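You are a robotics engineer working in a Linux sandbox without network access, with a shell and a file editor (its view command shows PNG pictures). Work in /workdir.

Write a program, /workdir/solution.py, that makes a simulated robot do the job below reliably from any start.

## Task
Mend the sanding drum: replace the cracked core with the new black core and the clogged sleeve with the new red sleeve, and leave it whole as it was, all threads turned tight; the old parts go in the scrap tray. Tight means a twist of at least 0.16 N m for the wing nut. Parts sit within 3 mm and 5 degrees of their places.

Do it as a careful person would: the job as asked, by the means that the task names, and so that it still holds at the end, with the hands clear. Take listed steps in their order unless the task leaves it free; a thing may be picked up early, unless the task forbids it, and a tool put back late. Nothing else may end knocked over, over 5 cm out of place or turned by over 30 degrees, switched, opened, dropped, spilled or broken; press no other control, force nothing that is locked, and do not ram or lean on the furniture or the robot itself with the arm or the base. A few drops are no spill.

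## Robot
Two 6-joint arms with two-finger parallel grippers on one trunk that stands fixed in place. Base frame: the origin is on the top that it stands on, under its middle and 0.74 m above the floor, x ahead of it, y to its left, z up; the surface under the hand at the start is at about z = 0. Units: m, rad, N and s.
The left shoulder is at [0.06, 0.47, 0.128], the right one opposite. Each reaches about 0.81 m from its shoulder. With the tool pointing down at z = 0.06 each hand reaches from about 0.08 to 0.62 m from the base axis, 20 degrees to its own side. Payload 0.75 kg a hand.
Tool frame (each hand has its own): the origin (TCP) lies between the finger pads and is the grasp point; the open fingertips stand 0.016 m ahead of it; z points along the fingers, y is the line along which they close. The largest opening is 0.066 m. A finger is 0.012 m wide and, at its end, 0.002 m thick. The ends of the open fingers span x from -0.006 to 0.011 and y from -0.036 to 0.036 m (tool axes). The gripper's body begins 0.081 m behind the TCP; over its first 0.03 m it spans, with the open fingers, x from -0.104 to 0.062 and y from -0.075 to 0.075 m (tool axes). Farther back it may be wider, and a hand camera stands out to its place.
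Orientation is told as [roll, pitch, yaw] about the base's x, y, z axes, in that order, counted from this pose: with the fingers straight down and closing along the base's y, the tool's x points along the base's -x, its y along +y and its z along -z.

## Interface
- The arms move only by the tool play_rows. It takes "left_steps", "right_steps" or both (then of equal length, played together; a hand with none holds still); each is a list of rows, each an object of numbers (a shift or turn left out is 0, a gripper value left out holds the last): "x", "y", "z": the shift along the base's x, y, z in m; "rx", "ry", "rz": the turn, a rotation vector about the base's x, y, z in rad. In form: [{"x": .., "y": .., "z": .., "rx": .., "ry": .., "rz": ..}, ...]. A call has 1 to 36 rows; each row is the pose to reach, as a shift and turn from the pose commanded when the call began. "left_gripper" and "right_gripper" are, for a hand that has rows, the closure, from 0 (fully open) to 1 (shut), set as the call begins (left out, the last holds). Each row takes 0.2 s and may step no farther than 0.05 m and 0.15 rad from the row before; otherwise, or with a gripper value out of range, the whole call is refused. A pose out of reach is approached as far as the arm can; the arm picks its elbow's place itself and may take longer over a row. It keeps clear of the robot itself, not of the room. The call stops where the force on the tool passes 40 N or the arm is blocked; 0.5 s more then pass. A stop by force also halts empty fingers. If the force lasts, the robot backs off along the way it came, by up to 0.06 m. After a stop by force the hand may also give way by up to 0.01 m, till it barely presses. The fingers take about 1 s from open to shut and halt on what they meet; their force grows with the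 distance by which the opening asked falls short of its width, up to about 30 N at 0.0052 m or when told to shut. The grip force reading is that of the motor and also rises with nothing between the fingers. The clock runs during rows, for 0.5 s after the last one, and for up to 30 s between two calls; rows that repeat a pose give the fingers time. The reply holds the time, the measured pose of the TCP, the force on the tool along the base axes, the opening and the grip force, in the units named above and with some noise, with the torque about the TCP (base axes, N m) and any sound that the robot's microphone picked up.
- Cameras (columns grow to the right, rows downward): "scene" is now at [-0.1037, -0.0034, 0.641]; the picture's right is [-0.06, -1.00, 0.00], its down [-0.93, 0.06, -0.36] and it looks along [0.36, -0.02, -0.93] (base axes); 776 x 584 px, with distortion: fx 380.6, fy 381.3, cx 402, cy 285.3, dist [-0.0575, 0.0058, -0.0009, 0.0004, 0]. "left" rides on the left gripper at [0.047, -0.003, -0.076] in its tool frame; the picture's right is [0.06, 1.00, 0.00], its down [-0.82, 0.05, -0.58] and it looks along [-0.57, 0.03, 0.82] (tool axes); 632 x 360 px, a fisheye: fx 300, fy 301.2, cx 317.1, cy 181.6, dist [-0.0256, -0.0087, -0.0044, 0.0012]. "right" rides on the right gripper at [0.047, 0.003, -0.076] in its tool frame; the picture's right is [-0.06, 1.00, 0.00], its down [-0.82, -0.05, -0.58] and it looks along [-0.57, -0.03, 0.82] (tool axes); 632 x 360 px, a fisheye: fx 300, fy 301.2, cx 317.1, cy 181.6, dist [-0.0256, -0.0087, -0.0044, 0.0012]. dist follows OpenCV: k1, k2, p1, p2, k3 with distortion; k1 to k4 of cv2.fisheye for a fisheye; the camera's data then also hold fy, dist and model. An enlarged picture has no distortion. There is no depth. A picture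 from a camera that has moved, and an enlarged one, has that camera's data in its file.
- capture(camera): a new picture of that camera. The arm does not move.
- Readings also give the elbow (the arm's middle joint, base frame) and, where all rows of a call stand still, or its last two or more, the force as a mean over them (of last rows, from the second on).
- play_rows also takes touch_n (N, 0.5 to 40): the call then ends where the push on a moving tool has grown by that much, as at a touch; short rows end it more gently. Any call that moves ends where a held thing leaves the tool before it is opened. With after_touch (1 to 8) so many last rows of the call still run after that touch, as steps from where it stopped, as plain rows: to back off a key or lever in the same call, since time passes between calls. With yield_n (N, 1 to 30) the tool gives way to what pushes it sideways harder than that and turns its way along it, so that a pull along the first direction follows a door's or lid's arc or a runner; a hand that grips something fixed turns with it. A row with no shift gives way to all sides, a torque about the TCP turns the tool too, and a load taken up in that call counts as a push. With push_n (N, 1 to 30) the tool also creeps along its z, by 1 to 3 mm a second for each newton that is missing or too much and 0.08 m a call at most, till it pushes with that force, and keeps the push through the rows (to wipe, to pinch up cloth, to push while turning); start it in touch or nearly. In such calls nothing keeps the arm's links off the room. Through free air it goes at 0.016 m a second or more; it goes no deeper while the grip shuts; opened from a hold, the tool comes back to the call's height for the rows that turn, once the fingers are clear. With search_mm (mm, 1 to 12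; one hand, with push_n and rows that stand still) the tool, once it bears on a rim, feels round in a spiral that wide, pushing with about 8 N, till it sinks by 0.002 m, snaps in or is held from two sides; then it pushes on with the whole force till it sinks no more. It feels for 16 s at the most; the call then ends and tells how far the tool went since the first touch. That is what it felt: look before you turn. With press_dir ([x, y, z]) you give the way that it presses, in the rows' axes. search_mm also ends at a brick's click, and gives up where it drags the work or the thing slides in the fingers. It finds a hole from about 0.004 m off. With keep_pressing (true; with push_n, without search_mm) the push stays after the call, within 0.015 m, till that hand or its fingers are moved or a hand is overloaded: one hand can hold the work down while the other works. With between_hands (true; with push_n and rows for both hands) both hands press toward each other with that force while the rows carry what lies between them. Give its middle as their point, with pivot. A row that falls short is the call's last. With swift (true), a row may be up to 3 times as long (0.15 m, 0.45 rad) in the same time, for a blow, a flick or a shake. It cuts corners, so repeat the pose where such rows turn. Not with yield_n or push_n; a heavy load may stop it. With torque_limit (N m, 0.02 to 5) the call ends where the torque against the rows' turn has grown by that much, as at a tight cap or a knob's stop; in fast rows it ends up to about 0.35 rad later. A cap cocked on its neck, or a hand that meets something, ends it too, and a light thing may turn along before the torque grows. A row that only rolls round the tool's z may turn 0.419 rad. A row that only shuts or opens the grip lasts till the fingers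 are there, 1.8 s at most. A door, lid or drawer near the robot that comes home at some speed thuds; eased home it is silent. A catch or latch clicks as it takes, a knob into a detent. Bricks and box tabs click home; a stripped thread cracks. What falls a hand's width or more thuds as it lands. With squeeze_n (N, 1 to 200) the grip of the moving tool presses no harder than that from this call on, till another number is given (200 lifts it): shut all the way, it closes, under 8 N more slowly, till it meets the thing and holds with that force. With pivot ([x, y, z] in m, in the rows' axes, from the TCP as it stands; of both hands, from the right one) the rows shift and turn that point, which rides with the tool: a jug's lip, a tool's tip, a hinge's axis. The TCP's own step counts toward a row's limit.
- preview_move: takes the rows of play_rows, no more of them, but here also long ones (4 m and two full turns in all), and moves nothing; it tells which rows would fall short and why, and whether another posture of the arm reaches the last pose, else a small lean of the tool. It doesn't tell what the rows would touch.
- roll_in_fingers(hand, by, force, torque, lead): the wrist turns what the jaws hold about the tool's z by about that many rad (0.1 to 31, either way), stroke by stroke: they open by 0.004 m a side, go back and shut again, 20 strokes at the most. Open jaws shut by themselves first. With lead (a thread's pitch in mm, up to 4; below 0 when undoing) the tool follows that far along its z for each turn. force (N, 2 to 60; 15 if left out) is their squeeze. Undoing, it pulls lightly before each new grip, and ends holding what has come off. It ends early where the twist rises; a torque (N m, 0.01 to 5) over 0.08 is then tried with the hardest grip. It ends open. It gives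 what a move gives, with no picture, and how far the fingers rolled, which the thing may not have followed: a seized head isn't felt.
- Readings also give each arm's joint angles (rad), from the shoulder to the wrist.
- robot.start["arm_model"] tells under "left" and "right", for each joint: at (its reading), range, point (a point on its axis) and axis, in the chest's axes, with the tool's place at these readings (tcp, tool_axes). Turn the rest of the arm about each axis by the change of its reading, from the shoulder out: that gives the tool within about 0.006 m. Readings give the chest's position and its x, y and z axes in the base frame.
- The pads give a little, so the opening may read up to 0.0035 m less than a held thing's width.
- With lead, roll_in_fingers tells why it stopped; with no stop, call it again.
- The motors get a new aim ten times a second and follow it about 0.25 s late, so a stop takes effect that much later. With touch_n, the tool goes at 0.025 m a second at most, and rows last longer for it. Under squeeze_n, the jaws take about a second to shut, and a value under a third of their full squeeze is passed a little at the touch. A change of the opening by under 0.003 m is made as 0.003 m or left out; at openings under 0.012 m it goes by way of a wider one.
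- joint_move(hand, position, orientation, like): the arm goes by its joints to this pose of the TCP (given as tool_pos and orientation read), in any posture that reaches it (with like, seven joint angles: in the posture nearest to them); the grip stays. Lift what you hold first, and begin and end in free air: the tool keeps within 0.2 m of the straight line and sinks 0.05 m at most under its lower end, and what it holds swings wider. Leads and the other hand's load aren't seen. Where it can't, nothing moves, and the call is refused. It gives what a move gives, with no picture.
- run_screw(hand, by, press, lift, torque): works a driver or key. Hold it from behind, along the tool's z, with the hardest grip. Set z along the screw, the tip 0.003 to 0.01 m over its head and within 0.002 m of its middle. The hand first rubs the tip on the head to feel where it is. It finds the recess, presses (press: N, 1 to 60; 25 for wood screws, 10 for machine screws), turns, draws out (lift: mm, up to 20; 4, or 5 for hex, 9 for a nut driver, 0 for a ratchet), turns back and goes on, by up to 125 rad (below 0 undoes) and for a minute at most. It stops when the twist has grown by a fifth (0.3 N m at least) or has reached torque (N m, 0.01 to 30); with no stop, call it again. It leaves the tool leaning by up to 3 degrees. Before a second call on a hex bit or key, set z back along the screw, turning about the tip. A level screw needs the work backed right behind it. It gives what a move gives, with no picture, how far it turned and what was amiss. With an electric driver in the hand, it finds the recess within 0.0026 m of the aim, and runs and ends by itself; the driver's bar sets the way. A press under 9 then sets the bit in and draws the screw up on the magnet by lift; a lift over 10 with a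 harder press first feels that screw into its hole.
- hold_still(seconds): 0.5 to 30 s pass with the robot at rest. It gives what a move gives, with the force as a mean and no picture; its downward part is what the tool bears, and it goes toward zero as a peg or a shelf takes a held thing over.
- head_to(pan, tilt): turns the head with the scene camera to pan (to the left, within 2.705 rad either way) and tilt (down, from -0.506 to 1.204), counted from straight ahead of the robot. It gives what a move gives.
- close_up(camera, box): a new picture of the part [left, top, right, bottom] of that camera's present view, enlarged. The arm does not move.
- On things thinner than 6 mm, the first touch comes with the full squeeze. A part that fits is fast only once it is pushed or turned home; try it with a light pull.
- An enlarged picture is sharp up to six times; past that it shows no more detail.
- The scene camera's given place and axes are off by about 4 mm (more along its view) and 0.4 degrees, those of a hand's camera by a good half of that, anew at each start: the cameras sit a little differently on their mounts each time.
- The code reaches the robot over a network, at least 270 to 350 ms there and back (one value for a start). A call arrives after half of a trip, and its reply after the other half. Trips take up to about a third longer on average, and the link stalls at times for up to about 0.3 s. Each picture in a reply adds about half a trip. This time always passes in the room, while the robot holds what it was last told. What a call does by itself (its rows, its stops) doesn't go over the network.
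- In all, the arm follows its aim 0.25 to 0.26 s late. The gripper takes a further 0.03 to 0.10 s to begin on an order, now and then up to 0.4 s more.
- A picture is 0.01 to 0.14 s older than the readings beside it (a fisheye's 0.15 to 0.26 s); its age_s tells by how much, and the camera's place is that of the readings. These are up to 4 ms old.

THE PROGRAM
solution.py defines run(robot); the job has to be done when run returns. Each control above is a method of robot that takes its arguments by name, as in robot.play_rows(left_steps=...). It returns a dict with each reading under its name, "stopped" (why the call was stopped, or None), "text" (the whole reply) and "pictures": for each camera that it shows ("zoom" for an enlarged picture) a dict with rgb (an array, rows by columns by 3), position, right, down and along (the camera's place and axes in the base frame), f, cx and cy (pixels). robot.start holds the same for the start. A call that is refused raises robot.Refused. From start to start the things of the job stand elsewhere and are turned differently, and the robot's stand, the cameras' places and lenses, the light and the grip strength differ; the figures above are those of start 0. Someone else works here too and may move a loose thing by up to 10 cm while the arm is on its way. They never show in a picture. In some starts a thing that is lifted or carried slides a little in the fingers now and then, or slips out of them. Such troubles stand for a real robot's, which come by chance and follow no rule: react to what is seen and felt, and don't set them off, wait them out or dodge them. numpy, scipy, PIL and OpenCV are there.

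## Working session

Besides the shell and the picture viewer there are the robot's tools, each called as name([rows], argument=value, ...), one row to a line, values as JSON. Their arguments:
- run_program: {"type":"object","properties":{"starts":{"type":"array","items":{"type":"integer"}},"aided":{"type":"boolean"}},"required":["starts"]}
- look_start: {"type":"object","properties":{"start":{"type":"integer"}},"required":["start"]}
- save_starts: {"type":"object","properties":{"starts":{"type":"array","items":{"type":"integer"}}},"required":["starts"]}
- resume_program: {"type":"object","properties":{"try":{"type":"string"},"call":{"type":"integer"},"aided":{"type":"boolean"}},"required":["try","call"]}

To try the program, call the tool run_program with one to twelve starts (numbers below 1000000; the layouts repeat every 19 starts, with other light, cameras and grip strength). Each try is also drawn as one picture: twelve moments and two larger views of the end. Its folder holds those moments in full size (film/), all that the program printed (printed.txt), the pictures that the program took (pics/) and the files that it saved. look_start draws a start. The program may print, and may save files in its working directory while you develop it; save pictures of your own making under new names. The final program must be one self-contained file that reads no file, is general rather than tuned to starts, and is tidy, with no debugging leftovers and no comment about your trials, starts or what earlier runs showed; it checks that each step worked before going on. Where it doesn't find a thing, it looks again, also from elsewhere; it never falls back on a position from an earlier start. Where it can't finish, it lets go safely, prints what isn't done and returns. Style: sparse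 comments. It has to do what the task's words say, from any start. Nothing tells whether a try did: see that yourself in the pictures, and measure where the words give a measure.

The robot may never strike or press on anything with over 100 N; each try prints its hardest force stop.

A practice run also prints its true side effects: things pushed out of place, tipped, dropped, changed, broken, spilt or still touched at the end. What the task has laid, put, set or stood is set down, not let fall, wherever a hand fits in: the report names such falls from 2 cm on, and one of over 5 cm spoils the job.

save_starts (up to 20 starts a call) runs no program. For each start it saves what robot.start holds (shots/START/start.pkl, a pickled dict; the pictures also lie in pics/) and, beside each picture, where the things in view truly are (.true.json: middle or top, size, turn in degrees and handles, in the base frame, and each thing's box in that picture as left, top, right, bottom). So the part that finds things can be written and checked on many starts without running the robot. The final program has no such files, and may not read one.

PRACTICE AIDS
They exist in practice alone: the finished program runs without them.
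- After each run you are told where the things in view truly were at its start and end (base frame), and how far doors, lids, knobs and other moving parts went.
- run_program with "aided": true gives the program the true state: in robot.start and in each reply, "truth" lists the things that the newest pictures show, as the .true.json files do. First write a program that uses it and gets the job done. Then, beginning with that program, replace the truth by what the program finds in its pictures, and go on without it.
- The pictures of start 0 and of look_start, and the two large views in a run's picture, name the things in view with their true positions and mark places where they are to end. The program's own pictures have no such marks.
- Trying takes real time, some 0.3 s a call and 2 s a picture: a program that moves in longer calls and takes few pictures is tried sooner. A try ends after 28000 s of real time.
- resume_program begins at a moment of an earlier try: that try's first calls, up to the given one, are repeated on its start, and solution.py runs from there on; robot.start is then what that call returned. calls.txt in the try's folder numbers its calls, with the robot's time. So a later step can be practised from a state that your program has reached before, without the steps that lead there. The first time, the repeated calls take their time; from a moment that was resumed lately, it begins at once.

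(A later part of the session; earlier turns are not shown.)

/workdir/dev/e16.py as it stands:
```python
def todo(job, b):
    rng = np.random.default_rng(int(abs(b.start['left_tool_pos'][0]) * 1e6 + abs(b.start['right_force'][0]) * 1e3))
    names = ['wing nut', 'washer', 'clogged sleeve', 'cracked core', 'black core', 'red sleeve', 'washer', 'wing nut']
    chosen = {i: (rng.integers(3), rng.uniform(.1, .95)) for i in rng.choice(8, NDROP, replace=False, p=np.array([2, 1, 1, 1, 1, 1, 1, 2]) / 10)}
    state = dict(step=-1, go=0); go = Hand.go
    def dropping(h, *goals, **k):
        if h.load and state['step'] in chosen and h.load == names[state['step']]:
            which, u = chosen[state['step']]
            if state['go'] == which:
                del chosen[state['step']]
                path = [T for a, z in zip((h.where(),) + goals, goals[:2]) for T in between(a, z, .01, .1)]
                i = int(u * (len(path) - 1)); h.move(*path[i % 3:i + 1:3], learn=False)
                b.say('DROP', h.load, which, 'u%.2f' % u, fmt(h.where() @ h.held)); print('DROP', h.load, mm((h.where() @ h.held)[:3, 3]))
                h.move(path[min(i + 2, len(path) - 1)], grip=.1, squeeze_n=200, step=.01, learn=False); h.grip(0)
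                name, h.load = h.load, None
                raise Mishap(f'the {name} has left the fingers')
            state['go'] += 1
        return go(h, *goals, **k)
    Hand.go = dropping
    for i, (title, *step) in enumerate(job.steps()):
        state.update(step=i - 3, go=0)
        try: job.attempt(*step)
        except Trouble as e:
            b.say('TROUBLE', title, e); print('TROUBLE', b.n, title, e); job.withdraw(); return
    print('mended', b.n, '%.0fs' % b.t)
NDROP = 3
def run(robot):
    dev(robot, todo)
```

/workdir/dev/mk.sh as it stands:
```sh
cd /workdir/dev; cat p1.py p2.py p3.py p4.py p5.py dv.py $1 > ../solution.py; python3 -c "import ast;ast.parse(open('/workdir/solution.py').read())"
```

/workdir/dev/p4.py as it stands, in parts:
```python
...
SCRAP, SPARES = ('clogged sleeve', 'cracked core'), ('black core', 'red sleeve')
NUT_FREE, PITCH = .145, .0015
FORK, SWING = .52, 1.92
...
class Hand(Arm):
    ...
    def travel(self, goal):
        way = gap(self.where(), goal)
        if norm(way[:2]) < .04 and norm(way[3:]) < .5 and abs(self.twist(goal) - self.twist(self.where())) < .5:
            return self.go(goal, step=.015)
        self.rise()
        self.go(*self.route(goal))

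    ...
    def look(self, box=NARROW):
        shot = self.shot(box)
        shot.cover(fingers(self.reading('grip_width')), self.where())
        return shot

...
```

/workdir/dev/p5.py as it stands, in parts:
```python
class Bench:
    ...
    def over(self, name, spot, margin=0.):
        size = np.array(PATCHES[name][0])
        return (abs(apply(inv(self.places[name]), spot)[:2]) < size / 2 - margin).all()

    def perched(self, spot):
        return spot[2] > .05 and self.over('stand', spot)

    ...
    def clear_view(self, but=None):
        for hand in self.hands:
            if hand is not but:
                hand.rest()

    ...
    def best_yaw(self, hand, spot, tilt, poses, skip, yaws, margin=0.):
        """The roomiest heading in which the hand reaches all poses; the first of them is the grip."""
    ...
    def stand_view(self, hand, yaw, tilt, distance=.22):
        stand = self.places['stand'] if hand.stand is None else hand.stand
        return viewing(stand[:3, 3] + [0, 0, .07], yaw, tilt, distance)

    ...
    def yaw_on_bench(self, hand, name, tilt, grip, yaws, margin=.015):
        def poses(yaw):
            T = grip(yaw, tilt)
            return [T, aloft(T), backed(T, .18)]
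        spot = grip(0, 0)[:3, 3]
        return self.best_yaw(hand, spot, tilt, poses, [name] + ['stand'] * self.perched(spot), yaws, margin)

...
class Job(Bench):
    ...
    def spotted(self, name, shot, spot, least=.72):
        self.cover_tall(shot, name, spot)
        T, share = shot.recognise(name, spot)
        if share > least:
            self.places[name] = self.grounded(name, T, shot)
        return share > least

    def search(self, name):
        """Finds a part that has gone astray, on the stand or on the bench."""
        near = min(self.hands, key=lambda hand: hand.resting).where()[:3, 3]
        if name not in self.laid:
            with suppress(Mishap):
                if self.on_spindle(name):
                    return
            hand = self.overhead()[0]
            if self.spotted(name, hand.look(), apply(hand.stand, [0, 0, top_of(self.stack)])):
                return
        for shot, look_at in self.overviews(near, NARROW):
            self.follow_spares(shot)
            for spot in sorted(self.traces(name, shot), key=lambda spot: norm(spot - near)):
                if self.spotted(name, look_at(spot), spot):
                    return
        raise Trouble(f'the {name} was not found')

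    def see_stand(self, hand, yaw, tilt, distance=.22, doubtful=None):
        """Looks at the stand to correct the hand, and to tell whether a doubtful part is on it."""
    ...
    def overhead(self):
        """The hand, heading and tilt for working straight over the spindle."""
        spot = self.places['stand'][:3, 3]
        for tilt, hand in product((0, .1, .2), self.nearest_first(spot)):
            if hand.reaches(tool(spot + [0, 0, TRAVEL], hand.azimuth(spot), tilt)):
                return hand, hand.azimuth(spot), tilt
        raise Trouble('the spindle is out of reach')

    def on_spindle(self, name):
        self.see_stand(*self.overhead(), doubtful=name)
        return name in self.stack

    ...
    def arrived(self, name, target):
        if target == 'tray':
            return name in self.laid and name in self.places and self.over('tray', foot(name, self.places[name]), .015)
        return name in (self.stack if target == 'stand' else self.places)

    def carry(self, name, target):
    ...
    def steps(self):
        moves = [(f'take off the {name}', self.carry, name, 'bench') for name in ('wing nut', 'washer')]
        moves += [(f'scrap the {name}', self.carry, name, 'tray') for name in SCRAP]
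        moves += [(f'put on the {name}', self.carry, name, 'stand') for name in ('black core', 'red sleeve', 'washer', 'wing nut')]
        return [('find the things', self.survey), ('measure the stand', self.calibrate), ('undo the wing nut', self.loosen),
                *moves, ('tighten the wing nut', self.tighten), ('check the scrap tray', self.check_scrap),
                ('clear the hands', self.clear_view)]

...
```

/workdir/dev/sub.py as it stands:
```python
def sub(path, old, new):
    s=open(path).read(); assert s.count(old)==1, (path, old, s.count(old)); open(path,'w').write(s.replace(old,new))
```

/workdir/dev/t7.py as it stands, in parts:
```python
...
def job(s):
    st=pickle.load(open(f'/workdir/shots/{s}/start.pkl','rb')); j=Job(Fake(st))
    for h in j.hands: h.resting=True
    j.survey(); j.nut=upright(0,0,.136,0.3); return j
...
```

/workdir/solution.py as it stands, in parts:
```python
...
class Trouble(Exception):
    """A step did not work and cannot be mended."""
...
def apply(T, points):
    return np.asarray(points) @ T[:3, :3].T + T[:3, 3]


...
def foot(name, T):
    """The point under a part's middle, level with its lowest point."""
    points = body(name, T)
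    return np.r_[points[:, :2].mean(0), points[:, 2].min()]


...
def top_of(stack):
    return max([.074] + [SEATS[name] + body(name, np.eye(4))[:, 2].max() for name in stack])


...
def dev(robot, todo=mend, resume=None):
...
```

run_program(starts=[58,62,63,64,69,73,74,75,76,78,79,80], aided=true)

```text
start 58: the program ran to its end; ended at 200 s after 72 calls; force stops 0; side effects: none; picture: runs/029_start58/film.png
truly, at the start (base frame, m): guide wheel middle [0.3, 0.09, 0.068], turned -90.0 degrees; black core middle [0.197, 0.394, 0.025], turned 142.0 degrees; red sleeve middle [0.212, 0.269, 0.025], turned 114.0 degrees; clamp washer middle [0.3, 0.09, 0.13], turned -90.0 degrees; wing nut middle [0.3, 0.09, 0.149], turned -90.0 degrees; clogged sleeve middle [0.3, 0.09, 0.099], turned -90.0 degrees; scrap tray top [0.167, -0.215, 0.004], turned -93.0 degrees; scrap tray middle [0.167, -0.215, 0.018], turned -93.0 degrees
truly, at the end (base frame, m): guide wheel middle [0.3, 0.09, 0.068], turned -90.0 degrees; black core middle [0.197, 0.394, 0.025], turned 142.0 degrees; red sleeve middle [0.212, 0.269, 0.025], turned 114.0 degrees; clamp washer middle [0.3, 0.09, 0.13], turned -90.0 degrees; wing nut middle [0.3, 0.09, 0.158], turned 9.0 degrees; clogged sleeve middle [0.3, 0.09, 0.099], turned -90.0 degrees; scrap tray top [0.167, -0.215, 0.004], turned -93.0 degrees; leaflet middle [0.538, -0.018, 0.133], turned -82.0 degrees; scrap tray middle [0.167, -0.215, 0.018], turned -93.0 degrees
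FAIL 72 TypeError("can't multiply sequence by non-int of type 'numpy.bool'")

start 62: the program ran to its end; ended at 201 s after 72 calls; force stops 0; side effects: none; picture: runs/029_start62/film.png
truly, at the start (base frame, m): guide wheel middle [0.25, 0.04, 0.068], turned -90.0 degrees; black core middle [0.203, 0.162, 0.025], turned -24.0 degrees; red sleeve middle [0.352, 0.354, 0.025], turned 63.0 degrees; clamp washer middle [0.25, 0.04, 0.13], turned -90.0 degrees; wing nut middle [0.25, 0.04, 0.149], turned -90.0 degrees; clogged sleeve middle [0.25, 0.04, 0.099], turned -90.0 degrees; scrap tray top [0.178, -0.221, 0.004], turned -114.0 degrees; scrap tray middle [0.178, -0.221, 0.018], turned -114.0 degrees; oil can middle [0.58, 0.57, 0.093], turned -60.0 degrees
truly, at the end (base frame, m): guide wheel middle [0.25, 0.04, 0.068], turned -90.0 degrees; black core middle [0.203, 0.162, 0.025], turned -24.0 degrees; red sleeve middle [0.352, 0.354, 0.025], turned 63.0 degrees; clamp washer middle [0.25, 0.04, 0.13], turned -90.0 degrees; wing nut middle [0.25, 0.04, 0.158], turned 174.0 degrees; clogged sleeve middle [0.25, 0.04, 0.099], turned -90.0 degrees; scrap tray top [0.178, -0.221, 0.004], turned -114.0 degrees; leaflet middle [0.459, -0.08, 0.133], turned -81.0 degrees; scrap tray middle [0.178, -0.221, 0.018], turned -114.0 degrees
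FAIL 72 TypeError("can't multiply sequence by non-int of type 'numpy.bool'")

start 63: the program ran to its end; ended at 191 s after 75 calls; force stops 0; side effects: none; picture: runs/029_start63/film.png
truly, at the start (base frame, m): guide wheel middle [0.25, -0.06, 0.068], turned -90.0 degrees; black core middle [0.344, -0.062, 0.025], turned 26.0 degrees; red sleeve middle [0.16, 0.272, 0.025], turned -118.0 degrees; clamp washer middle [0.25, -0.06, 0.13], turned -90.0 degrees; wing nut middle [0.25, -0.06, 0.149], turned -90.0 degrees; clogged sleeve middle [0.25, -0.06, 0.099], turned -90.0 degrees; scrap tray top [0.326, -0.33, 0.004], turned -82.0 degrees; oil can middle [0.58, 0.47, 0.093], turned -60.0 degrees; scrap tray middle [0.326, -0.33, 0.018], turned -82.0 degrees; leaflet middle [0.561, 0.006, 0.133], turned -90.0 degrees
truly, at the end (base frame, m): guide wheel middle [0.25, -0.06, 0.068], turned -90.0 degrees; black core middle [0.344, -0.062, 0.025], turned 26.0 degrees; red sleeve middle [0.16, 0.272, 0.025], turned -118.0 degrees; clamp washer middle [0.25, -0.06, 0.13], turned -90.0 degrees; wing nut middle [0.25, -0.06, 0.158], turned -49.0 degrees; clogged sleeve middle [0.25, -0.06, 0.099], turned -90.0 degrees; scrap tray top [0.326, -0.33, 0.004], turned -82.0 degrees; scrap tray middle [0.326, -0.33, 0.018], turned -82.0 degrees; leaflet middle [0.561, 0.006, 0.133], turned -90.0 degrees; oil can middle [0.58, 0.47, 0.093], turned -60.0 degrees
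FAIL 75 TypeError("can't multiply sequence by non-int of type 'numpy.bool'")

start 64: the program ran to its end; ended at 191 s after 74 calls; force stops 0; side effects: none; picture: runs/029_start64/film.png
truly, at the start (base frame, m): guide wheel middle [0.25, 0.09, 0.068], turned -90.0 degrees; black core middle [0.321, 0.333, 0.025], turned -32.0 degrees; red sleeve middle [0.227, 0.25, 0.025], turned -161.0 degrees; clamp washer middle [0.25, 0.09, 0.13], turned -90.0 degrees; wing nut middle [0.25, 0.09, 0.149], turned -90.0 degrees; clogged sleeve middle [0.25, 0.09, 0.099], turned -90.0 degrees; scrap tray top [0.114, -0.188, 0.004], turned -118.0 degrees; leaflet middle [0.533, 0.208, 0.133], turned -80.0 degrees; oil can middle [0.58, 0.62, 0.093], turned -60.0 degrees
truly, at the end (base frame, m): guide wheel middle [0.25, 0.09, 0.068], turned -90.0 degrees; black core middle [0.321, 0.333, 0.025], turned -32.0 degrees; red sleeve middle [0.227, 0.25, 0.025], turned -161.0 degrees; clamp washer middle [0.25, 0.09, 0.13], turned -90.0 degrees; wing nut middle [0.25, 0.09, 0.158], turned -4.0 degrees; clogged sleeve middle [0.25, 0.09, 0.099], turned -90.0 degrees; scrap tray top [0.114, -0.188, 0.004], turned -118.0 degrees; leaflet middle [0.533, 0.208, 0.133], turned -80.0 degrees; scrap tray middle [0.114, -0.188, 0.018], turned -118.0 degrees
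FAIL 74 TypeError("can't multiply sequence by non-int of type 'numpy.bool'")

start 69: the program ran to its end; ended at 209 s after 78 calls; force stops 0; side effects: none; picture: runs/029_start69/film.png
truly, at the start (base frame, m): guide wheel middle [0.3, 0.04, 0.068], turned -90.0 degrees; black core middle [0.194, 0.11, 0.025], turned 25.0 degrees; red sleeve middle [0.363, 0.178, 0.025], turned 21.0 degrees; clamp washer middle [0.3, 0.04, 0.13], turned -90.0 degrees; wing nut middle [0.3, 0.04, 0.149], turned -90.0 degrees; clogged sleeve middle [0.3, 0.04, 0.099], turned -90.0 degrees; scrap tray top [0.257, -0.167, 0.004], turned -86.0 degrees; scrap tray middle [0.257, -0.167, 0.018], turned -86.0 degrees; leaflet middle [0.548, 0.064, 0.133], turned -85.0 degrees
truly, at the end (base frame, m): guide wheel middle [0.3, 0.04, 0.068], turned -90.0 degrees; black core middle [0.194, 0.11, 0.025], turned 25.0 degrees; red sleeve middle [0.363, 0.178, 0.025], turned 21.0 degrees; clamp washer middle [0.3, 0.04, 0.13], turned -90.0 degrees; wing nut middle [0.3, 0.04, 0.158], turned -2.0 degrees; clogged sleeve middle [0.3, 0.04, 0.099], turned -90.0 degrees; scrap tray top [0.257, -0.167, 0.004], turned -86.0 degrees; leaflet middle [0.548, 0.064, 0.133], turned -85.0 degrees; scrap tray middle [0.257, -0.167, 0.018], turned -86.0 degrees
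FAIL 78 TypeError("can't multiply sequence by non-int of type 'numpy.bool'")

start 73: the program ran to its end; ended at 196 s after 72 calls; force stops 0; side effects: none; picture: runs/029_start73/film.png
truly, at the start (base frame, m): guide wheel middle [0.3, 0.09, 0.068], turned -90.0 degrees; black core middle [0.332, 0.208, 0.025], turned -118.0 degrees; red sleeve middle [0.04, 0.267, 0.025], turned 79.0 degrees; clamp washer middle [0.3, 0.09, 0.13], turned -90.0 degrees; wing nut middle [0.3, 0.09, 0.149], turned -90.0 degrees; clogged sleeve middle [0.3, 0.09, 0.099], turned -90.0 degrees; scrap tray top [0.338, -0.187, 0.004], turned -65.0 degrees; leaflet middle [0.566, 0.225, 0.133], turned -102.0 degrees; scrap tray middle [0.338, -0.187, 0.018], turned -65.0 degrees
truly, at the end (base frame, m): guide wheel middle [0.3, 0.09, 0.068], turned -90.0 degrees; black core middle [0.332, 0.208, 0.025], turned -118.0 degrees; red sleeve middle [0.04, 0.267, 0.025], turned 79.0 degrees; clamp washer middle [0.3, 0.09, 0.13], turned -90.0 degrees; wing nut middle [0.3, 0.09, 0.158], turned 6.0 degrees; clogged sleeve middle [0.3, 0.09, 0.099], turned -90.0 degrees; scrap tray top [0.338, -0.187, 0.004], turned -65.0 degrees; leaflet middle [0.566, 0.225, 0.133], turned -102.0 degrees; scrap tray middle [0.338, -0.187, 0.018], turned -65.0 degrees
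FAIL 72 TypeError("can't multiply sequence by non-int of type 'numpy.bool'")

start 74: the program ran to its end; ended at 194 s after 74 calls; force stops 0; side effects: none; picture: runs/029_start74/film.png
truly, at the start (base frame, m): guide wheel middle [0.3, 0.09, 0.068], turned -90.0 degrees; black core middle [0.304, 0.226, 0.025], turned 105.0 degrees; red sleeve middle [0.094, 0.195, 0.025], turned -30.0 degrees; clamp washer middle [0.3, 0.09, 0.13], turned -90.0 degrees; wing nut middle [0.3, 0.09, 0.149], turned -90.0 degrees; clogged sleeve middle [0.3, 0.09, 0.099], turned -90.0 degrees; scrap tray top [0.219, -0.255, 0.004], turned -96.0 degrees; scrap tray middle [0.219, -0.255, 0.018], turned -96.0 degrees; leaflet middle [0.575, 0.08, 0.133], turned -82.0 degrees
truly, at the end (base frame, m): guide wheel middle [0.3, 0.09, 0.068], turned -90.0 degrees; black core middle [0.304, 0.226, 0.025], turned 105.0 degrees; red sleeve middle [0.094, 0.195, 0.025], turned -30.0 degrees; clamp washer middle [0.3, 0.09, 0.13], turned -90.0 degrees; wing nut middle [0.3, 0.09, 0.158], turned 3.0 degrees; clogged sleeve middle [0.3, 0.09, 0.099], turned -90.0 degrees; scrap tray top [0.219, -0.255, 0.004], turned -96.0 degrees; leaflet middle [0.575, 0.08, 0.133], turned -82.0 degrees; scrap tray middle [0.219, -0.255, 0.018], turned -96.0 degrees
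FAIL 74 TypeError("can't multiply sequence by non-int of type 'numpy.bool'")

start 75: the program ran to its end; ended at 197 s after 71 calls; force stops 0; side effects: none; picture: runs/029_start75/film.png
truly, at the start (base frame, m): guide wheel middle [0.3, 0.09, 0.068], turned -90.0 degrees; black core middle [0.219, 0.196, 0.025], turned 176.0 degrees; red sleeve middle [0.308, 0.283, 0.025], turned 82.0 degrees; clamp washer middle [0.3, 0.09, 0.13], turned -90.0 degrees; wing nut middle [0.3, 0.09, 0.149], turned -90.0 degrees; clogged sleeve middle [0.3, 0.09, 0.099], turned -90.0 degrees; scrap tray top [0.272, -0.207, 0.004], turned -79.0 degrees; scrap tray middle [0.272, -0.207, 0.018], turned -79.0 degrees; leaflet middle [0.553, -0.02, 0.133], turned -81.0 degrees
truly, at the end (base frame, m): guide wheel middle [0.3, 0.09, 0.068], turned -90.0 degrees; black core middle [0.219, 0.196, 0.025], turned 176.0 degrees; red sleeve middle [0.308, 0.283, 0.025], turned 82.0 degrees; clamp washer middle [0.3, 0.09, 0.13], turned -90.0 degrees; wing nut middle [0.3, 0.09, 0.158], turned 0.0 degrees; clogged sleeve middle [0.3, 0.09, 0.099], turned -90.0 degrees; scrap tray top [0.272, -0.207, 0.004], turned -79.0 degrees; leaflet middle [0.553, -0.02, 0.133], turned -81.0 degrees; scrap tray middle [0.272, -0.207, 0.018], turned -79.0 degrees
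FAIL 71 TypeError("can't multiply sequence by non-int of type 'numpy.bool'")

start 76: the program ran to its end; ended at 190 s after 71 calls; force stops 0; side effects: none; picture: runs/029_start76/film.png
truly, at the start (base frame, m): guide wheel middle [0.2, -0.01, 0.068], turned -90.0 degrees; black core middle [0.18, 0.303, 0.025], turned 166.0 degrees; red sleeve middle [0.007, 0.253, 0.025], turned -158.0 degrees; clamp washer middle [0.2, -0.01, 0.13], turned -90.0 degrees; wing nut middle [0.2, -0.01, 0.149], turned -90.0 degrees; clogged sleeve middle [0.2, -0.01, 0.099], turned -90.0 degrees; scrap tray top [0.161, -0.278, 0.004], turned -99.0 degrees; scrap tray middle [0.161, -0.278, 0.018], turned -99.0 degrees; oil can middle [0.53, 0.52, 0.093], turned -60.0 degrees; leaflet middle [0.416, -0.065, 0.133], turned -84.0 degrees
truly, at the end (base frame, m): guide wheel middle [0.2, -0.01, 0.068], turned -90.0 degrees; black core middle [0.18, 0.303, 0.025], turned 166.0 degrees; red sleeve middle [0.007, 0.253, 0.025], turned -158.0 degrees; clamp washer middle [0.2, -0.01, 0.13], turned -90.0 degrees; wing nut middle [0.2, -0.01, 0.158], turned -42.0 degrees; clogged sleeve middle [0.2, -0.01, 0.099], turned -90.0 degrees; scrap tray top [0.161, -0.278, 0.004], turned -99.0 degrees; leaflet middle [0.416, -0.065, 0.133], turned -84.0 degrees; scrap tray middle [0.161, -0.278, 0.018], turned -99.0 degrees; oil can middle [0.53, 0.52, 0.093], turned -60.0 degrees
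FAIL 71 TypeError("can't multiply sequence by non-int of type 'numpy.bool'")

start 78: the program ran to its end; ended at 204 s after 74 calls; force stops 0; side effects: none; picture: runs/029_start78/film.png
truly, at the start (base frame, m): guide wheel middle [0.3, 0.09, 0.068], turned -90.0 degrees; black core middle [0.406, 0.124, 0.025], turned -120.0 degrees; red sleeve middle [0.32, 0.251, 0.025], turned -37.0 degrees; clamp washer middle [0.3, 0.09, 0.13], turned -90.0 degrees; wing nut middle [0.3, 0.09, 0.149], turned -90.0 degrees; clogged sleeve middle [0.3, 0.09, 0.099], turned -90.0 degrees; scrap tray top [0.368, -0.098, 0.004], turned -62.0 degrees; leaflet middle [0.622, 0.151, 0.133], turned -89.0 degrees; scrap tray middle [0.368, -0.098, 0.018], turned -62.0 degrees
truly, at the end (base frame, m): guide wheel middle [0.3, 0.09, 0.068], turned -90.0 degrees; black core middle [0.406, 0.124, 0.025], turned -120.0 degrees; red sleeve middle [0.32, 0.251, 0.025], turned -37.0 degrees; clamp washer middle [0.3, 0.09, 0.13], turned -90.0 degrees; wing nut middle [0.3, 0.09, 0.158], turned 9.0 degrees; clogged sleeve middle [0.3, 0.09, 0.099], turned -90.0 degrees; scrap tray top [0.368, -0.098, 0.004], turned -62.0 degrees; scrap tray middle [0.368, -0.098, 0.018], turned -62.0 degrees; leaflet middle [0.622, 0.151, 0.133], turned -89.0 degrees
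FAIL 74 TypeError("can't multiply sequence by non-int of type 'numpy.bool'")

start 79: the program ran to its end; ended at 192 s after 74 calls; force stops 0; side effects: none; picture: runs/029_start79/film.png
truly, at the start (base frame, m): guide wheel middle [0.15, 0.09, 0.068], turned -90.0 degrees; black core middle [0.201, 0.234, 0.025], turned -144.0 degrees; red sleeve middle [0.046, 0.127, 0.025], turned 147.0 degrees; clamp washer middle [0.15, 0.09, 0.13], turned -90.0 degrees; wing nut middle [0.15, 0.09, 0.149], turned -90.0 degrees; clogged sleeve middle [0.15, 0.09, 0.099], turned -90.0 degrees; scrap tray top [0.186, -0.256, 0.004], turned -60.0 degrees; leaflet middle [0.434, 0.216, 0.133], turned -84.0 degrees; oil can middle [0.48, 0.62, 0.093], turned -60.0 degrees; scrap tray middle [0.186, -0.256, 0.018], turned -60.0 degrees
truly, at the end (base frame, m): guide wheel middle [0.15, 0.09, 0.068], turned -90.0 degrees; black core middle [0.201, 0.234, 0.025], turned -144.0 degrees; red sleeve middle [0.046, 0.127, 0.025], turned 147.0 degrees; clamp washer middle [0.15, 0.09, 0.13], turned -90.0 degrees; wing nut middle [0.15, 0.09, 0.158], turned -16.0 degrees; clogged sleeve middle [0.15, 0.09, 0.099], turned -90.0 degrees; scrap tray top [0.186, -0.256, 0.004], turned -60.0 degrees; leaflet middle [0.434, 0.216, 0.133], turned -84.0 degrees; scrap tray middle [0.186, -0.256, 0.018], turned -60.0 degrees
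FAIL 74 TypeError("can't multiply sequence by non-int of type 'numpy.bool'")

start 80: the program ran to its end; ended at 192 s after 73 calls; force stops 0; side effects: none; picture: runs/029_start80/film.png
truly, at the start (base frame, m): guide wheel middle [0.2, 0.09, 0.068], turned -90.0 degrees; black core middle [0.005, 0.248, 0.025], turned 39.0 degrees; red sleeve middle [0.092, 0.104, 0.025], turned 59.0 degrees; clamp washer middle [0.2, 0.09, 0.13], turned -90.0 degrees; wing nut middle [0.2, 0.09, 0.149], turned -90.0 degrees; clogged sleeve middle [0.2, 0.09, 0.099], turned -90.0 degrees; scrap tray top [0.259, -0.258, 0.004], turned -93.0 degrees; leaflet middle [0.411, 0.222, 0.133], turned -82.0 degrees; scrap tray middle [0.259, -0.258, 0.018], turned -93.0 degrees
truly, at the end (base frame, m): guide wheel middle [0.2, 0.09, 0.068], turned -90.0 degrees; black core middle [0.005, 0.248, 0.025], turned 39.0 degrees; red sleeve middle [0.092, 0.104, 0.025], turned 59.0 degrees; clamp washer middle [0.2, 0.09, 0.13], turned -90.0 degrees; wing nut middle [0.2, 0.09, 0.158], turned -9.0 degrees; clogged sleeve middle [0.2, 0.09, 0.099], turned -90.0 degrees; scrap tray top [0.259, -0.258, 0.004], turned -93.0 degrees; leaflet middle [0.411, 0.222, 0.133], turned -82.0 degrees; scrap tray middle [0.259, -0.258, 0.018], turned -93.0 degrees
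FAIL 73 TypeError("can't multiply sequence by non-int of type 'numpy.bool'")
```

```bash
cd /workdir/dev; python3 - <<'E'
from sub import sub
sub('p5.py', """        return self.best_yaw(hand, spot, tilt, poses, [name] + ['stand'] * self.perched(spot), yaws, margin)""",
"""        return self.best_yaw(hand, spot, tilt, poses, [name, 'stand'] if self.perched(spot) else [name], yaws, margin)""")
sub('e16.py', "    for i, (title, *step) in enumerate(job.steps()):\n", "    for i, (title, *step) in list(enumerate(job.steps()))[FIRST:]:\n")
sub('e16.py', "    state = dict(step=-1", "    chosen = CHOSEN or chosen\n    state = dict(step=-1")
sub('e16.py', "NDROP = 3\ndef run(robot):\n    dev(robot, todo)", "NDROP, FIRST, CHOSEN, RESUME = 3, 0, None, None\ndef run(robot):\n    dev(robot, todo, RESUME)")
E
python3 t7.py 1; ls ../runs/029_start58/cp*; sh mk.sh e16.py; echo "FIRST, CHOSEN, RESUME = 3, {1: (1, .5), 5: (2, .1), 7: (2, .12)}, '029_start58/cp68'" >> ../solution.py; grep STEP ../runs/029_start58/trace.txt
```

```text
1 [30  9]  | l t0.00 1.3 0.0 [17  9] | l t0.00 0.0 0.0 [33 25] | r t0.50 0.0 0.2 | r t0.50 0.0 -0.0 | l t0.50 2.3 -0.0 | l t0.00 0.0 0.0 | l t0.00 0.0 0.0 | l t0.00 0.0 0.0 20s
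../runs/029_start58/cp2.pkl
../runs/029_start58/cp28.pkl
../runs/029_start58/cp6.pkl
../runs/029_start58/cp71.pkl
2 2s STEP survey
6 8s STEP calibrate
28 62s STEP loosen
71 198s STEP carry wing nut bench
```

```bash
cd /workdir/dev; sed -i "s#029_start58/cp68#029_start58/cp71#" ../solution.py; tail -2 ../solution.py
```

```text
    dev(robot, todo, RESUME)
FIRST, CHOSEN, RESUME = 3, {1: (1, .5), 5: (2, .1), 7: (2, .12)}, '029_start58/cp71'
```

resume_program(try="029_start58", call=71, aided=true)

```text
start 58: the program ran to its end; ended at 282 s after 46 calls; force stops 0; side effects: none; picture: runs/030_start58/film.png
truly, at the start (base frame, m): guide wheel middle [0.3, 0.09, 0.068], turned -90.0 degrees; black core middle [0.197, 0.394, 0.025], turned 142.0 degrees; red sleeve middle [0.212, 0.269, 0.025], turned 114.0 degrees; clamp washer middle [0.3, 0.09, 0.13], turned -90.0 degrees; wing nut middle [0.3, 0.09, 0.149], turned -90.0 degrees; clogged sleeve middle [0.3, 0.09, 0.099], turned -90.0 degrees; scrap tray top [0.167, -0.215, 0.004], turned -93.0 degrees; scrap tray middle [0.167, -0.215, 0.018], turned -93.0 degrees
truly, at the end (base frame, m): guide wheel middle [0.3, 0.09, 0.068], turned -90.0 degrees; black core middle [0.197, 0.394, 0.025], turned 142.0 degrees; red sleeve middle [0.212, 0.269, 0.025], turned 114.0 degrees; clamp washer middle [0.308, 0.168, 0.012], turned -89.0 degrees; wing nut middle [0.171, 0.094, 0.012], turned 17.0 degrees; cracked core middle [0.3, 0.09, 0.099], turned -90.0 degrees; clogged sleeve middle [0.3, 0.09, 0.099], turned -90.0 degrees; scrap tray top [0.167, -0.215, 0.004], turned -93.0 degrees; scrap tray middle [0.167, -0.215, 0.018], turned -93.0 degrees
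DROP washer [313 158 186]
Trying again: the washer has left the fingers.
TROUBLE 116 scrap the clogged sleeve no hand can get at the clogged sleeve
```

```bash
cd /workdir/dev; sed -n '/DROP/,$p' ../runs/030_start58/trace.txt | cut -c1-200; python3 sf.py 4 400 030_start58:all
```

```text
111 260s DROP washer 1 u0.50 [312.8 157.9 186.3] r[ -0.1  -0.1 -50.9]
113 264s MISHAP set_down Mishap('the washer has left the fingers') ['set_down:1163', 'travel:674', 'dropping:1402']
113 264s STEP carry washer bench
113 264s STEP search washer
115 266s     match see_stand q0.85 [299.   85.7  -1.7] r[ 0.   0.1 -0.7] d [-0.1 -0.5 -1.7]
115 266s     match see_stand q0.69 [300.3  85.4  -9.8] r[-0.5 -0.7 -0.7] d [ 1.1 -0.7 -9.8]
115 266s   see_stand l [299.4  85.6  -1.6] r[ 0.   0.  -0.7] off [-3.  2. -3. 16.  3.  9.] nut z145.2 yaw 9 n2 
116 266s     recognise spotted q0.78 [295.4  93.1 123.5] r[  25.1    0.6 -162.2] at [299  86 122]
116 266s   search [293.4  95.9 131.3] r[  25.9    2.1 -168.7] foot [291  95 124] washer [308 168  12] y-89.0 t14
116 266s   carry washer [308 168  12] y-89.0 t14
116 266s STEP carry clogged sleeve tray
116 266s   plan ('clogged sleeve', 'tray') -> NONE
116 266s   plan ('clogged sleeve', 'bench') -> NONE
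116 266s MISHAP carry Trouble('no hand can get at the clogged sleeve') ['carry:1256']
116 266s TROUBLE scrap the clogged sleeve no hand can get at the clogged sleeve
```

View /tmp/a.png

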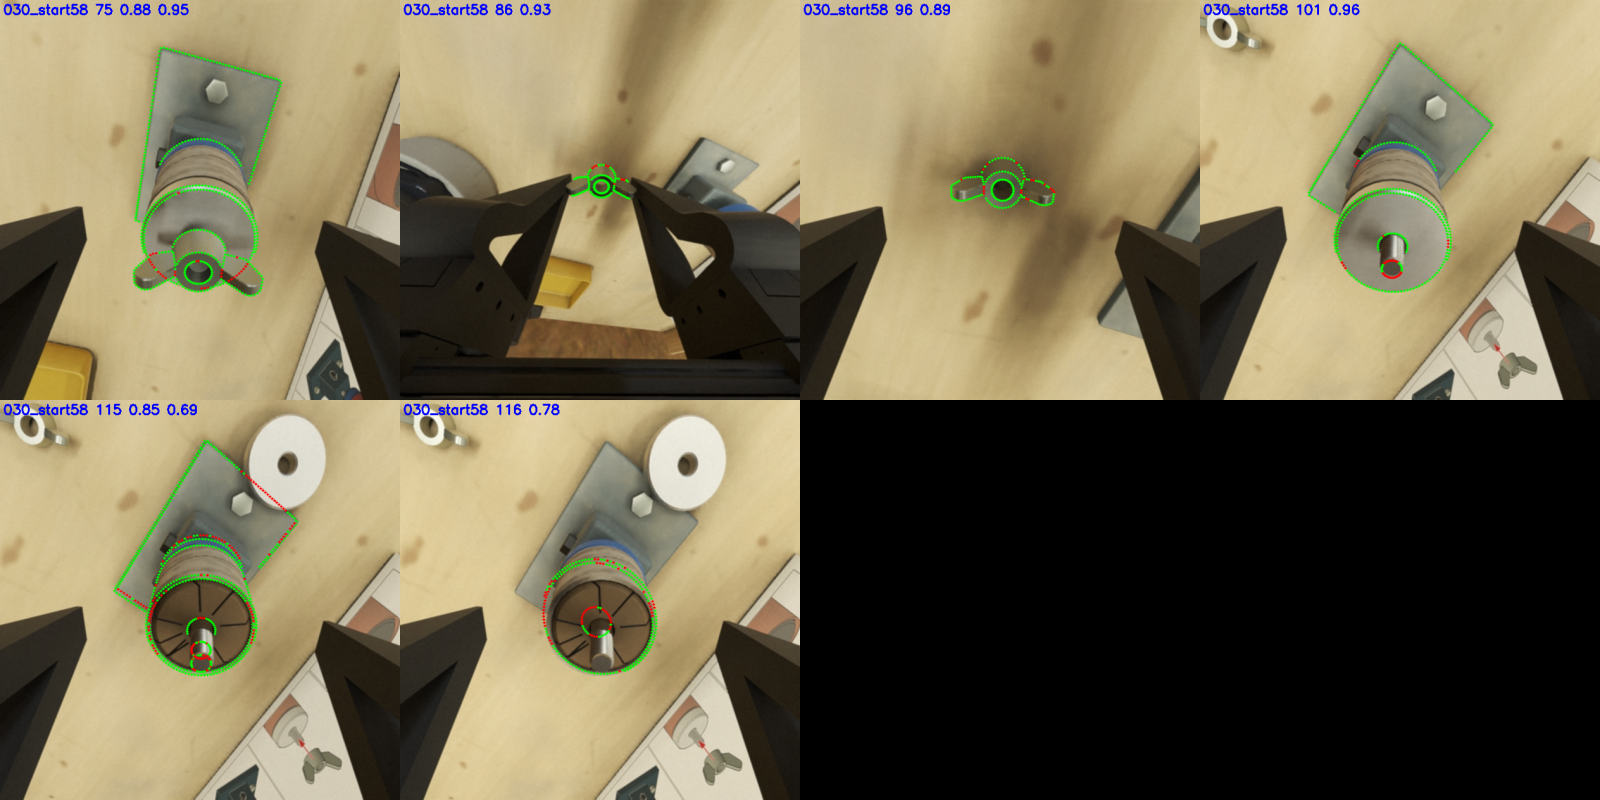

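```bash
cd /workdir/dev; python3 - <<'E'
from sub import sub
sub('p5.py', """        if name not in self.laid:
            with suppress(Mishap):
                if self.on_spindle(name):
                    return
            hand = self.overhead()[0]
            if self.spotted(name, hand.look(), apply(hand.stand, [0, 0, top_of(self.stack)])):
                return
        for shot""", """        with suppress(Mishap):
            if name not in self.laid and self.on_spindle(name):
                return
        for shot""")
sub('p5.py', """                    return
        raise Trouble(f'the {name} was not found')
""", """                    return
        hand, *view = self.overhead()
        self.clear_view(but=hand)
        hand.travel(self.stand_view(hand, *view, .27))
        if name not in PERCHING or not self.spotted(name, hand.look(), apply(hand.stand, [0, 0, top_of(self.stack)])):
            raise Trouble(f'the {name} was not found')
""")
sub('p4.py', "NUT_FREE, PITCH =", "PERCHING = 'wing nut', 'clogged sleeve', 'red sleeve'\nNUT_FREE, PITCH =")
sub('p5.py', """        if target == 'tray':
            return name in self.laid and name in self.places and self.over('tray', foot(name, self.places[name]), .015)
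        return name in (self.stack if target == 'stand' else self.places)
""", """        if target == 'stand' or name in self.stack:
            return target == 'stand' and name in self.stack
        spot = foot(name, self.places[name])
        return name in self.laid and self.over('tray', spot, .015) if target == 'tray' else not self.perched(spot)
""")
E
sh mk.sh e16.py; echo "FIRST, CHOSEN, RESUME = 3, {1: (1, .5), 5: (2, .1), 7: (2, .12)}, '029_start58/cp71'" >> ../solution.py
```

```text
(no output)
```

resume_program(try="029_start58", call=71, aided=true)

```text
start 58: the program ran to its end; ended at 746 s after 296 calls; force stops 0; side effects: none; picture: runs/031_start58/film.png
truly, at the start (base frame, m): guide wheel middle [0.3, 0.09, 0.068], turned -90.0 degrees; black core middle [0.197, 0.394, 0.025], turned 142.0 degrees; red sleeve middle [0.212, 0.269, 0.025], turned 114.0 degrees; clamp washer middle [0.3, 0.09, 0.13], turned -90.0 degrees; wing nut middle [0.3, 0.09, 0.149], turned -90.0 degrees; clogged sleeve middle [0.3, 0.09, 0.099], turned -90.0 degrees; scrap tray top [0.167, -0.215, 0.004], turned -93.0 degrees; scrap tray middle [0.167, -0.215, 0.018], turned -93.0 degrees
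truly, at the end (base frame, m): guide wheel middle [0.299, 0.09, 0.068], turned -90.0 degrees; black core middle [0.3, 0.09, 0.099], turned 109.0 degrees; red sleeve middle [0.308, 0.078, 0.138], turned 113.0 degrees; clamp washer middle [0.324, 0.217, 0.006], turned -4.0 degrees; wing nut middle [0.171, 0.094, 0.012], turned 17.0 degrees; cracked core middle [0.164, -0.251, 0.029], turned -93.0 degrees; clogged sleeve middle [0.17, -0.178, 0.029], turned -73.0 degrees; scrap tray top [0.167, -0.213, 0.004], turned -93.0 degrees; scrap tray middle [0.167, -0.213, 0.018], turned -93.0 degrees
DROP washer [315 157 186]
Trying again: the washer has left the fingers.
Trying again: the black core has moved.
DROP red sleeve [308  70 172]
Trying again: the red sleeve has left the fingers.
Trying again: the red sleeve is not where it was.
Trying again: the red sleeve is not where it was.
TROUBLE 366 put on the red sleeve the red sleeve was not found
```

```bash
cd /workdir/dev; sed -n '/STEP carry black core/,$p' ../runs/031_start58/trace.txt | grep -v "PREVIEW\|q0.[0-4]" | cut -c1-170
```

```text
188 403s STEP carry black core stand
198 408s   plan ('black core', 'stand') -> left yaw -0.54 tilt -0.20 end -0.20
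200 415s     match see_part q1.00 [238.8 372.5  -0.1] r[-0.1  0.1  0.4] d [ 42.3 -14.1  -0.1]
200 415s   see_part black core [243 373  25] y141.0 t0
200 415s MISHAP pick Mishap('the black core has moved') ['pick:1122', 'aim:1119']
201 418s STEP carry black core stand
203 418s   plan ('black core', 'stand') -> left yaw -0.49 tilt 0.00 end 0.00
205 422s     match see_part q1.00 [244.2 370.6   0. ] r[0.  0.1 0.6] d [ 5.4 -1.8  0.2]
205 422s   see_part black core [243 373  25] y141.0 t0
207 424s     match see_part q1.00 [244.3 370.6   0. ] r[-0.   0.1  0.3] d [ 0.1 -0.1  0. ]
207 424s   see_part black core [243 373  25] y141.0 t0
213 434s   settle miss [ 0.1 -0.5 -0.4] l [247.1 368.6  31.4] F[ 4.5 -2.5 -2.5] w0.0659 
215 442s   pick l [243.3 371.4 173.2] r[  0.1  -0.  -29. ] F[-0.1 -0.9 -5.2] w0.0425 black core [242 373 198] y140.0 t0
218 446s     match see_held q1.00 [311.5  58.2 166.9] r[  0.    0.5 -57.1] d [-0.7 -1.4 -0.8]
218 446s   see_held l [311.5  58.2 166.9] r[  0.    0.5 -57.1] F[-7.9 12.2 -6.1] w0.0425 black core [312  63 194] y110.0 t1
218 446s     fit see_spindle q0.78 [299.4  86.3   0.7] r[-0.  -0.  -0.7] d [-0.4  0.6  1.8]
218 446s     fit see_spindle q1.00 [299.3  86.4   0.6] r[-0.   0.  -0.7] d [-0. -0. -0.]
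220 450s   settle miss [ 0.  -0.3 -0.2] l [299.3  86.2 160.4] r[  0.2   0.1 -58. ] F[ 0.9 -2.2  2.9] w0.0425 black core [300  91 187] y109.0 t0
227 464s   release l [299.4  86.   72.3] r[ -0.2  -0.1 -58. ] F[-0.6  1.4  7.1] w0.0440 black core [300  90  99] y109.0 t0
232 472s     match see_stand q0.61 [299.1  86.3   0.9] r[-0.4 -0.3 -0.7] d [-0.2 -0.1  0.3]
232 472s     match see_stand q1.00 [299.1  86.2  -0.4] r[-0.2 -0.2 -0.7] d [-0.2 -0.2 -1. ]
232 472s   see_stand l [298.7  86.7  -0.3] r[ 0.   0.  -0.7] off [-3.  3. -3. 16.  3.  8.] nut z145.1 yaw 9 n1 
232 472s   carry black core [300  90  99] y109.0 t0
232 472s STEP carry red sleeve stand
234 472s   plan ('red sleeve', 'stand') -> left yaw -0.93 tilt 0.00 end 0.00
236 478s     match see_part q1.00 [212.5 264.8  -0.5] r[0.1 0.2 0.5] d [ 0.6  1.9 -0.5]
236 478s   see_part red sleeve [212 269  25] y114.0 t0
238 480s     match see_part q1.00 [212.5 265.1  -0.2] r[-0.1  0.1 -0.3] d [0.1 0.3 0.3]
238 480s   see_part red sleeve [212 269  25] y114.0 t0
245 492s   settle miss [ 0.5 -0.3 -0.2] l [214.9 262.4  31.5] F[ 4.6 -5.1 -3.6] w0.0659 
247 500s   pick l [213.  264.9 172.5] r[  0.   -0.  -53.1] F[ 0.6 -0.3 -5.9] w0.0500 red sleeve [212 268 197] y114.0 t0
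250 503s     match see_held q0.93 [313.6  61.7 171.2] r[ -0.    0.1 -57.6] d [-0.4 -0.7 -0.1]
250 503s   see_held l [313.6  61.7 171.2] r[ -0.    0.1 -57.6] F[-7.4 11.7 -5. ] w0.0500 red sleeve [314  66 197] y109.0 t0
250 503s     fit see_spindle q0.99 [299.1  87.1  -1. ] r[ 0.1  0.  -0.8] d [ 0.3  0.4 -0.6]
251 505s DROP red sleeve 2 u0.10 [308.5  70.1 171.9] r[  0.1   0.3 -57.9]
253 508s MISHAP thread_on Mishap('the red sleeve has left the fingers') ['thread_on:1215', 'dropping:1404']
253 508s STEP carry red sleeve stand
253 508s STEP search red sleeve
255 509s     match see_stand q0.52 [300.3  85.2  -1.9] r[-0.7 -0.8 -0.7] d [ 1.2 -1.6 -1. ]
255 509s   see_stand l [298.3  87.1  -1.8] r[ 0.   0.  -0.7] off [-3.  3. -5. 17.  5.  7.] nut z145.1 yaw 9 n1 
259 516s     recognise spotted q0.63 [415.7  72.5  34.3] r[-115.5   20.2  117.6] at [391  68   0]
260 516s     recognise spotted q0.52 [401.5  61.2  24.4] r[-46.6  79.2  48.1] at [416  84   0]
261 516s     recognise spotted q0.58 [390.9  99.9  16.6] r[ 11.4  90.3 -11.1] at [430 105   0]
264 524s     recognise spotted q0.57 [380.6  86.7  30. ] r[ 16.8  84.5 -19.2] at [407  61   0]
265 524s     recognise spotted q0.57 [391.1  95.   25.2] r[ 12.7  85.5 -15.3] at [418  83   0]
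266 524s     recognise spotted q0.56 [446.   80.6  20.2] r[-122.3   19.5  112.7] at [431 106   0]
274 538s     recognise spotted q0.50 [334.9 -24.   17.2] r[-85.3  57.1  86.1] at [349  -5   0]
278 547s     recognise spotted q0.78 [335.3 -67.8  32.1] r[-21.   92.7  19.2] at [376 -44   0]
278 547s   search [336.1 -71.1  29.7] r[-20.9  92.7  19.3] foot [358 -60   0] red sleeve [308  78 138] y113.0 t31
278 547s   plan ('red sleeve', 'stand') -> NONE
282 554s   plan ('red sleeve', 'bench') -> right yaw 0.44 tilt 0.20 end 0.28
284 560s MISHAP see_part Mishap('the red sleeve is not where it was') ['see_part:1100']
285 565s STEP carry red sleeve stand
285 565s STEP search red sleeve
288 573s     match see_stand q0.53 [300.   85.4  -1.7] r[-0.7 -0.7 -0.7] d [ 1.8 -1.7  0.1]
288 573s   see_stand l [298.2  87.2  -1.6] r[ 0.   0.  -0.7] off [-3.  4. -6. 17.  7.  7.] nut z145.1 yaw 9 n1 
292 580s     recognise spotted q0.62 [417.8  72.7  31.8] r[-115.4   20.   117.6] at [391  67   0]
293 580s     recognise spotted q0.55 [431.  86.  25.] r[-119.3   15.1  119.6] at [416  84   0]
294 580s     recognise spotted q0.58 [435.5 107.3  13.3] r[ 88.3  55.4 -87.3] at [430 105   0]
297 588s     recognise spotted q0.65 [419.1  81.3  31. ] r[-118.1   16.9  118.5] at [395  74   0]
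298 588s     recognise spotted q0.66 [421.4  81.8  28.2] r[-117.9   16.9  118.8] at [404  72   0]
299 588s     recognise spotted q0.66 [384.9  97.4  16.3] r[ 13.2  90.6 -12.2] at [421  93   0]
309 610s     recognise spotted q0.78 [383.4 -53.8  24.6] r[ 108.4   24.3 -116.9] at [383 -60   0]
309 610s   search [382.8 -52.3  25.9] r[ 108.5   24.5 -117. ] foot [361 -63   0] red sleeve [308  78 138] y113.0 t31
309 610s   plan ('red sleeve', 'stand') -> NONE
313 618s   plan ('red sleeve', 'bench') -> right yaw 0.44 tilt 0.75 end -0.74
315 624s MISHAP see_part Mishap('the red sleeve is not where it was') ['see_part:1100']
316 628s STEP carry red sleeve stand
316 628s STEP search red sleeve
319 636s     match see_stand q0.53 [299.7  85.6  -1.4] r[-0.6 -0.7 -0.7] d [ 1.5 -1.6  0.2]
319 636s   see_stand l [298.   87.2  -1.3] r[ 0.   0.  -0.7] off [-4.  4. -7. 17.  8.  6.] nut z145.1 yaw 9 n1 
323 643s     recognise spotted q0.63 [418.7  72.8  30.6] r[-115.1   19.7  117.9] at [391  68   0]
324 643s     recognise spotted q0.54 [383.7  98.6  24.5] r[ 11.5  89.7 -11.4] at [416  84   0]
325 643s     recognise spotted q0.56 [439.9  87.8  14.7] r[-118.6   15.1  120.7] at [430 105   0]
328 653s     recognise spotted q0.63 [369.4  95.1  33.8] r[ 13.3  89.2 -12.8] at [394  74   0]
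329 653s     recognise spotted q0.65 [418.7  81.3  31.7] r[-118.4   17.   118.1] at [404  72   0]
330 653s     recognise spotted q0.63 [383.7  97.3  17.6] r[ 13.1  90.3 -12.4] at [421  93   0]
336 666s     recognise spotted q0.50 [335.4 -24.6  17.1] r[-85.4  57.   86.3] at [348  -4   0]
341 676s     recognise spotted q0.66 [334.3 -67.5  29.9] r[-21.5  92.1  19.8] at [376 -44   0]
342 676s     recognise spotted q0.60 [386.8 -64.   23.2] r[ 109.    25.  -115.9] at [387 -70   0]
348 688s     recognise spotted q0.56 [372.1 223.8  27.2] r[ 101.6   41.  -101.5] at [364 203   0]
366 741s     recognise spotted q0.60 [314.5  60.3 147.2] r[-95.1  57.8  84.5] at [298  87 123]
366 741s MISHAP search Trouble('the red sleeve was not found') ['search:975']
366 741s TROUBLE put on the red sleeve the red sleeve was not found
```

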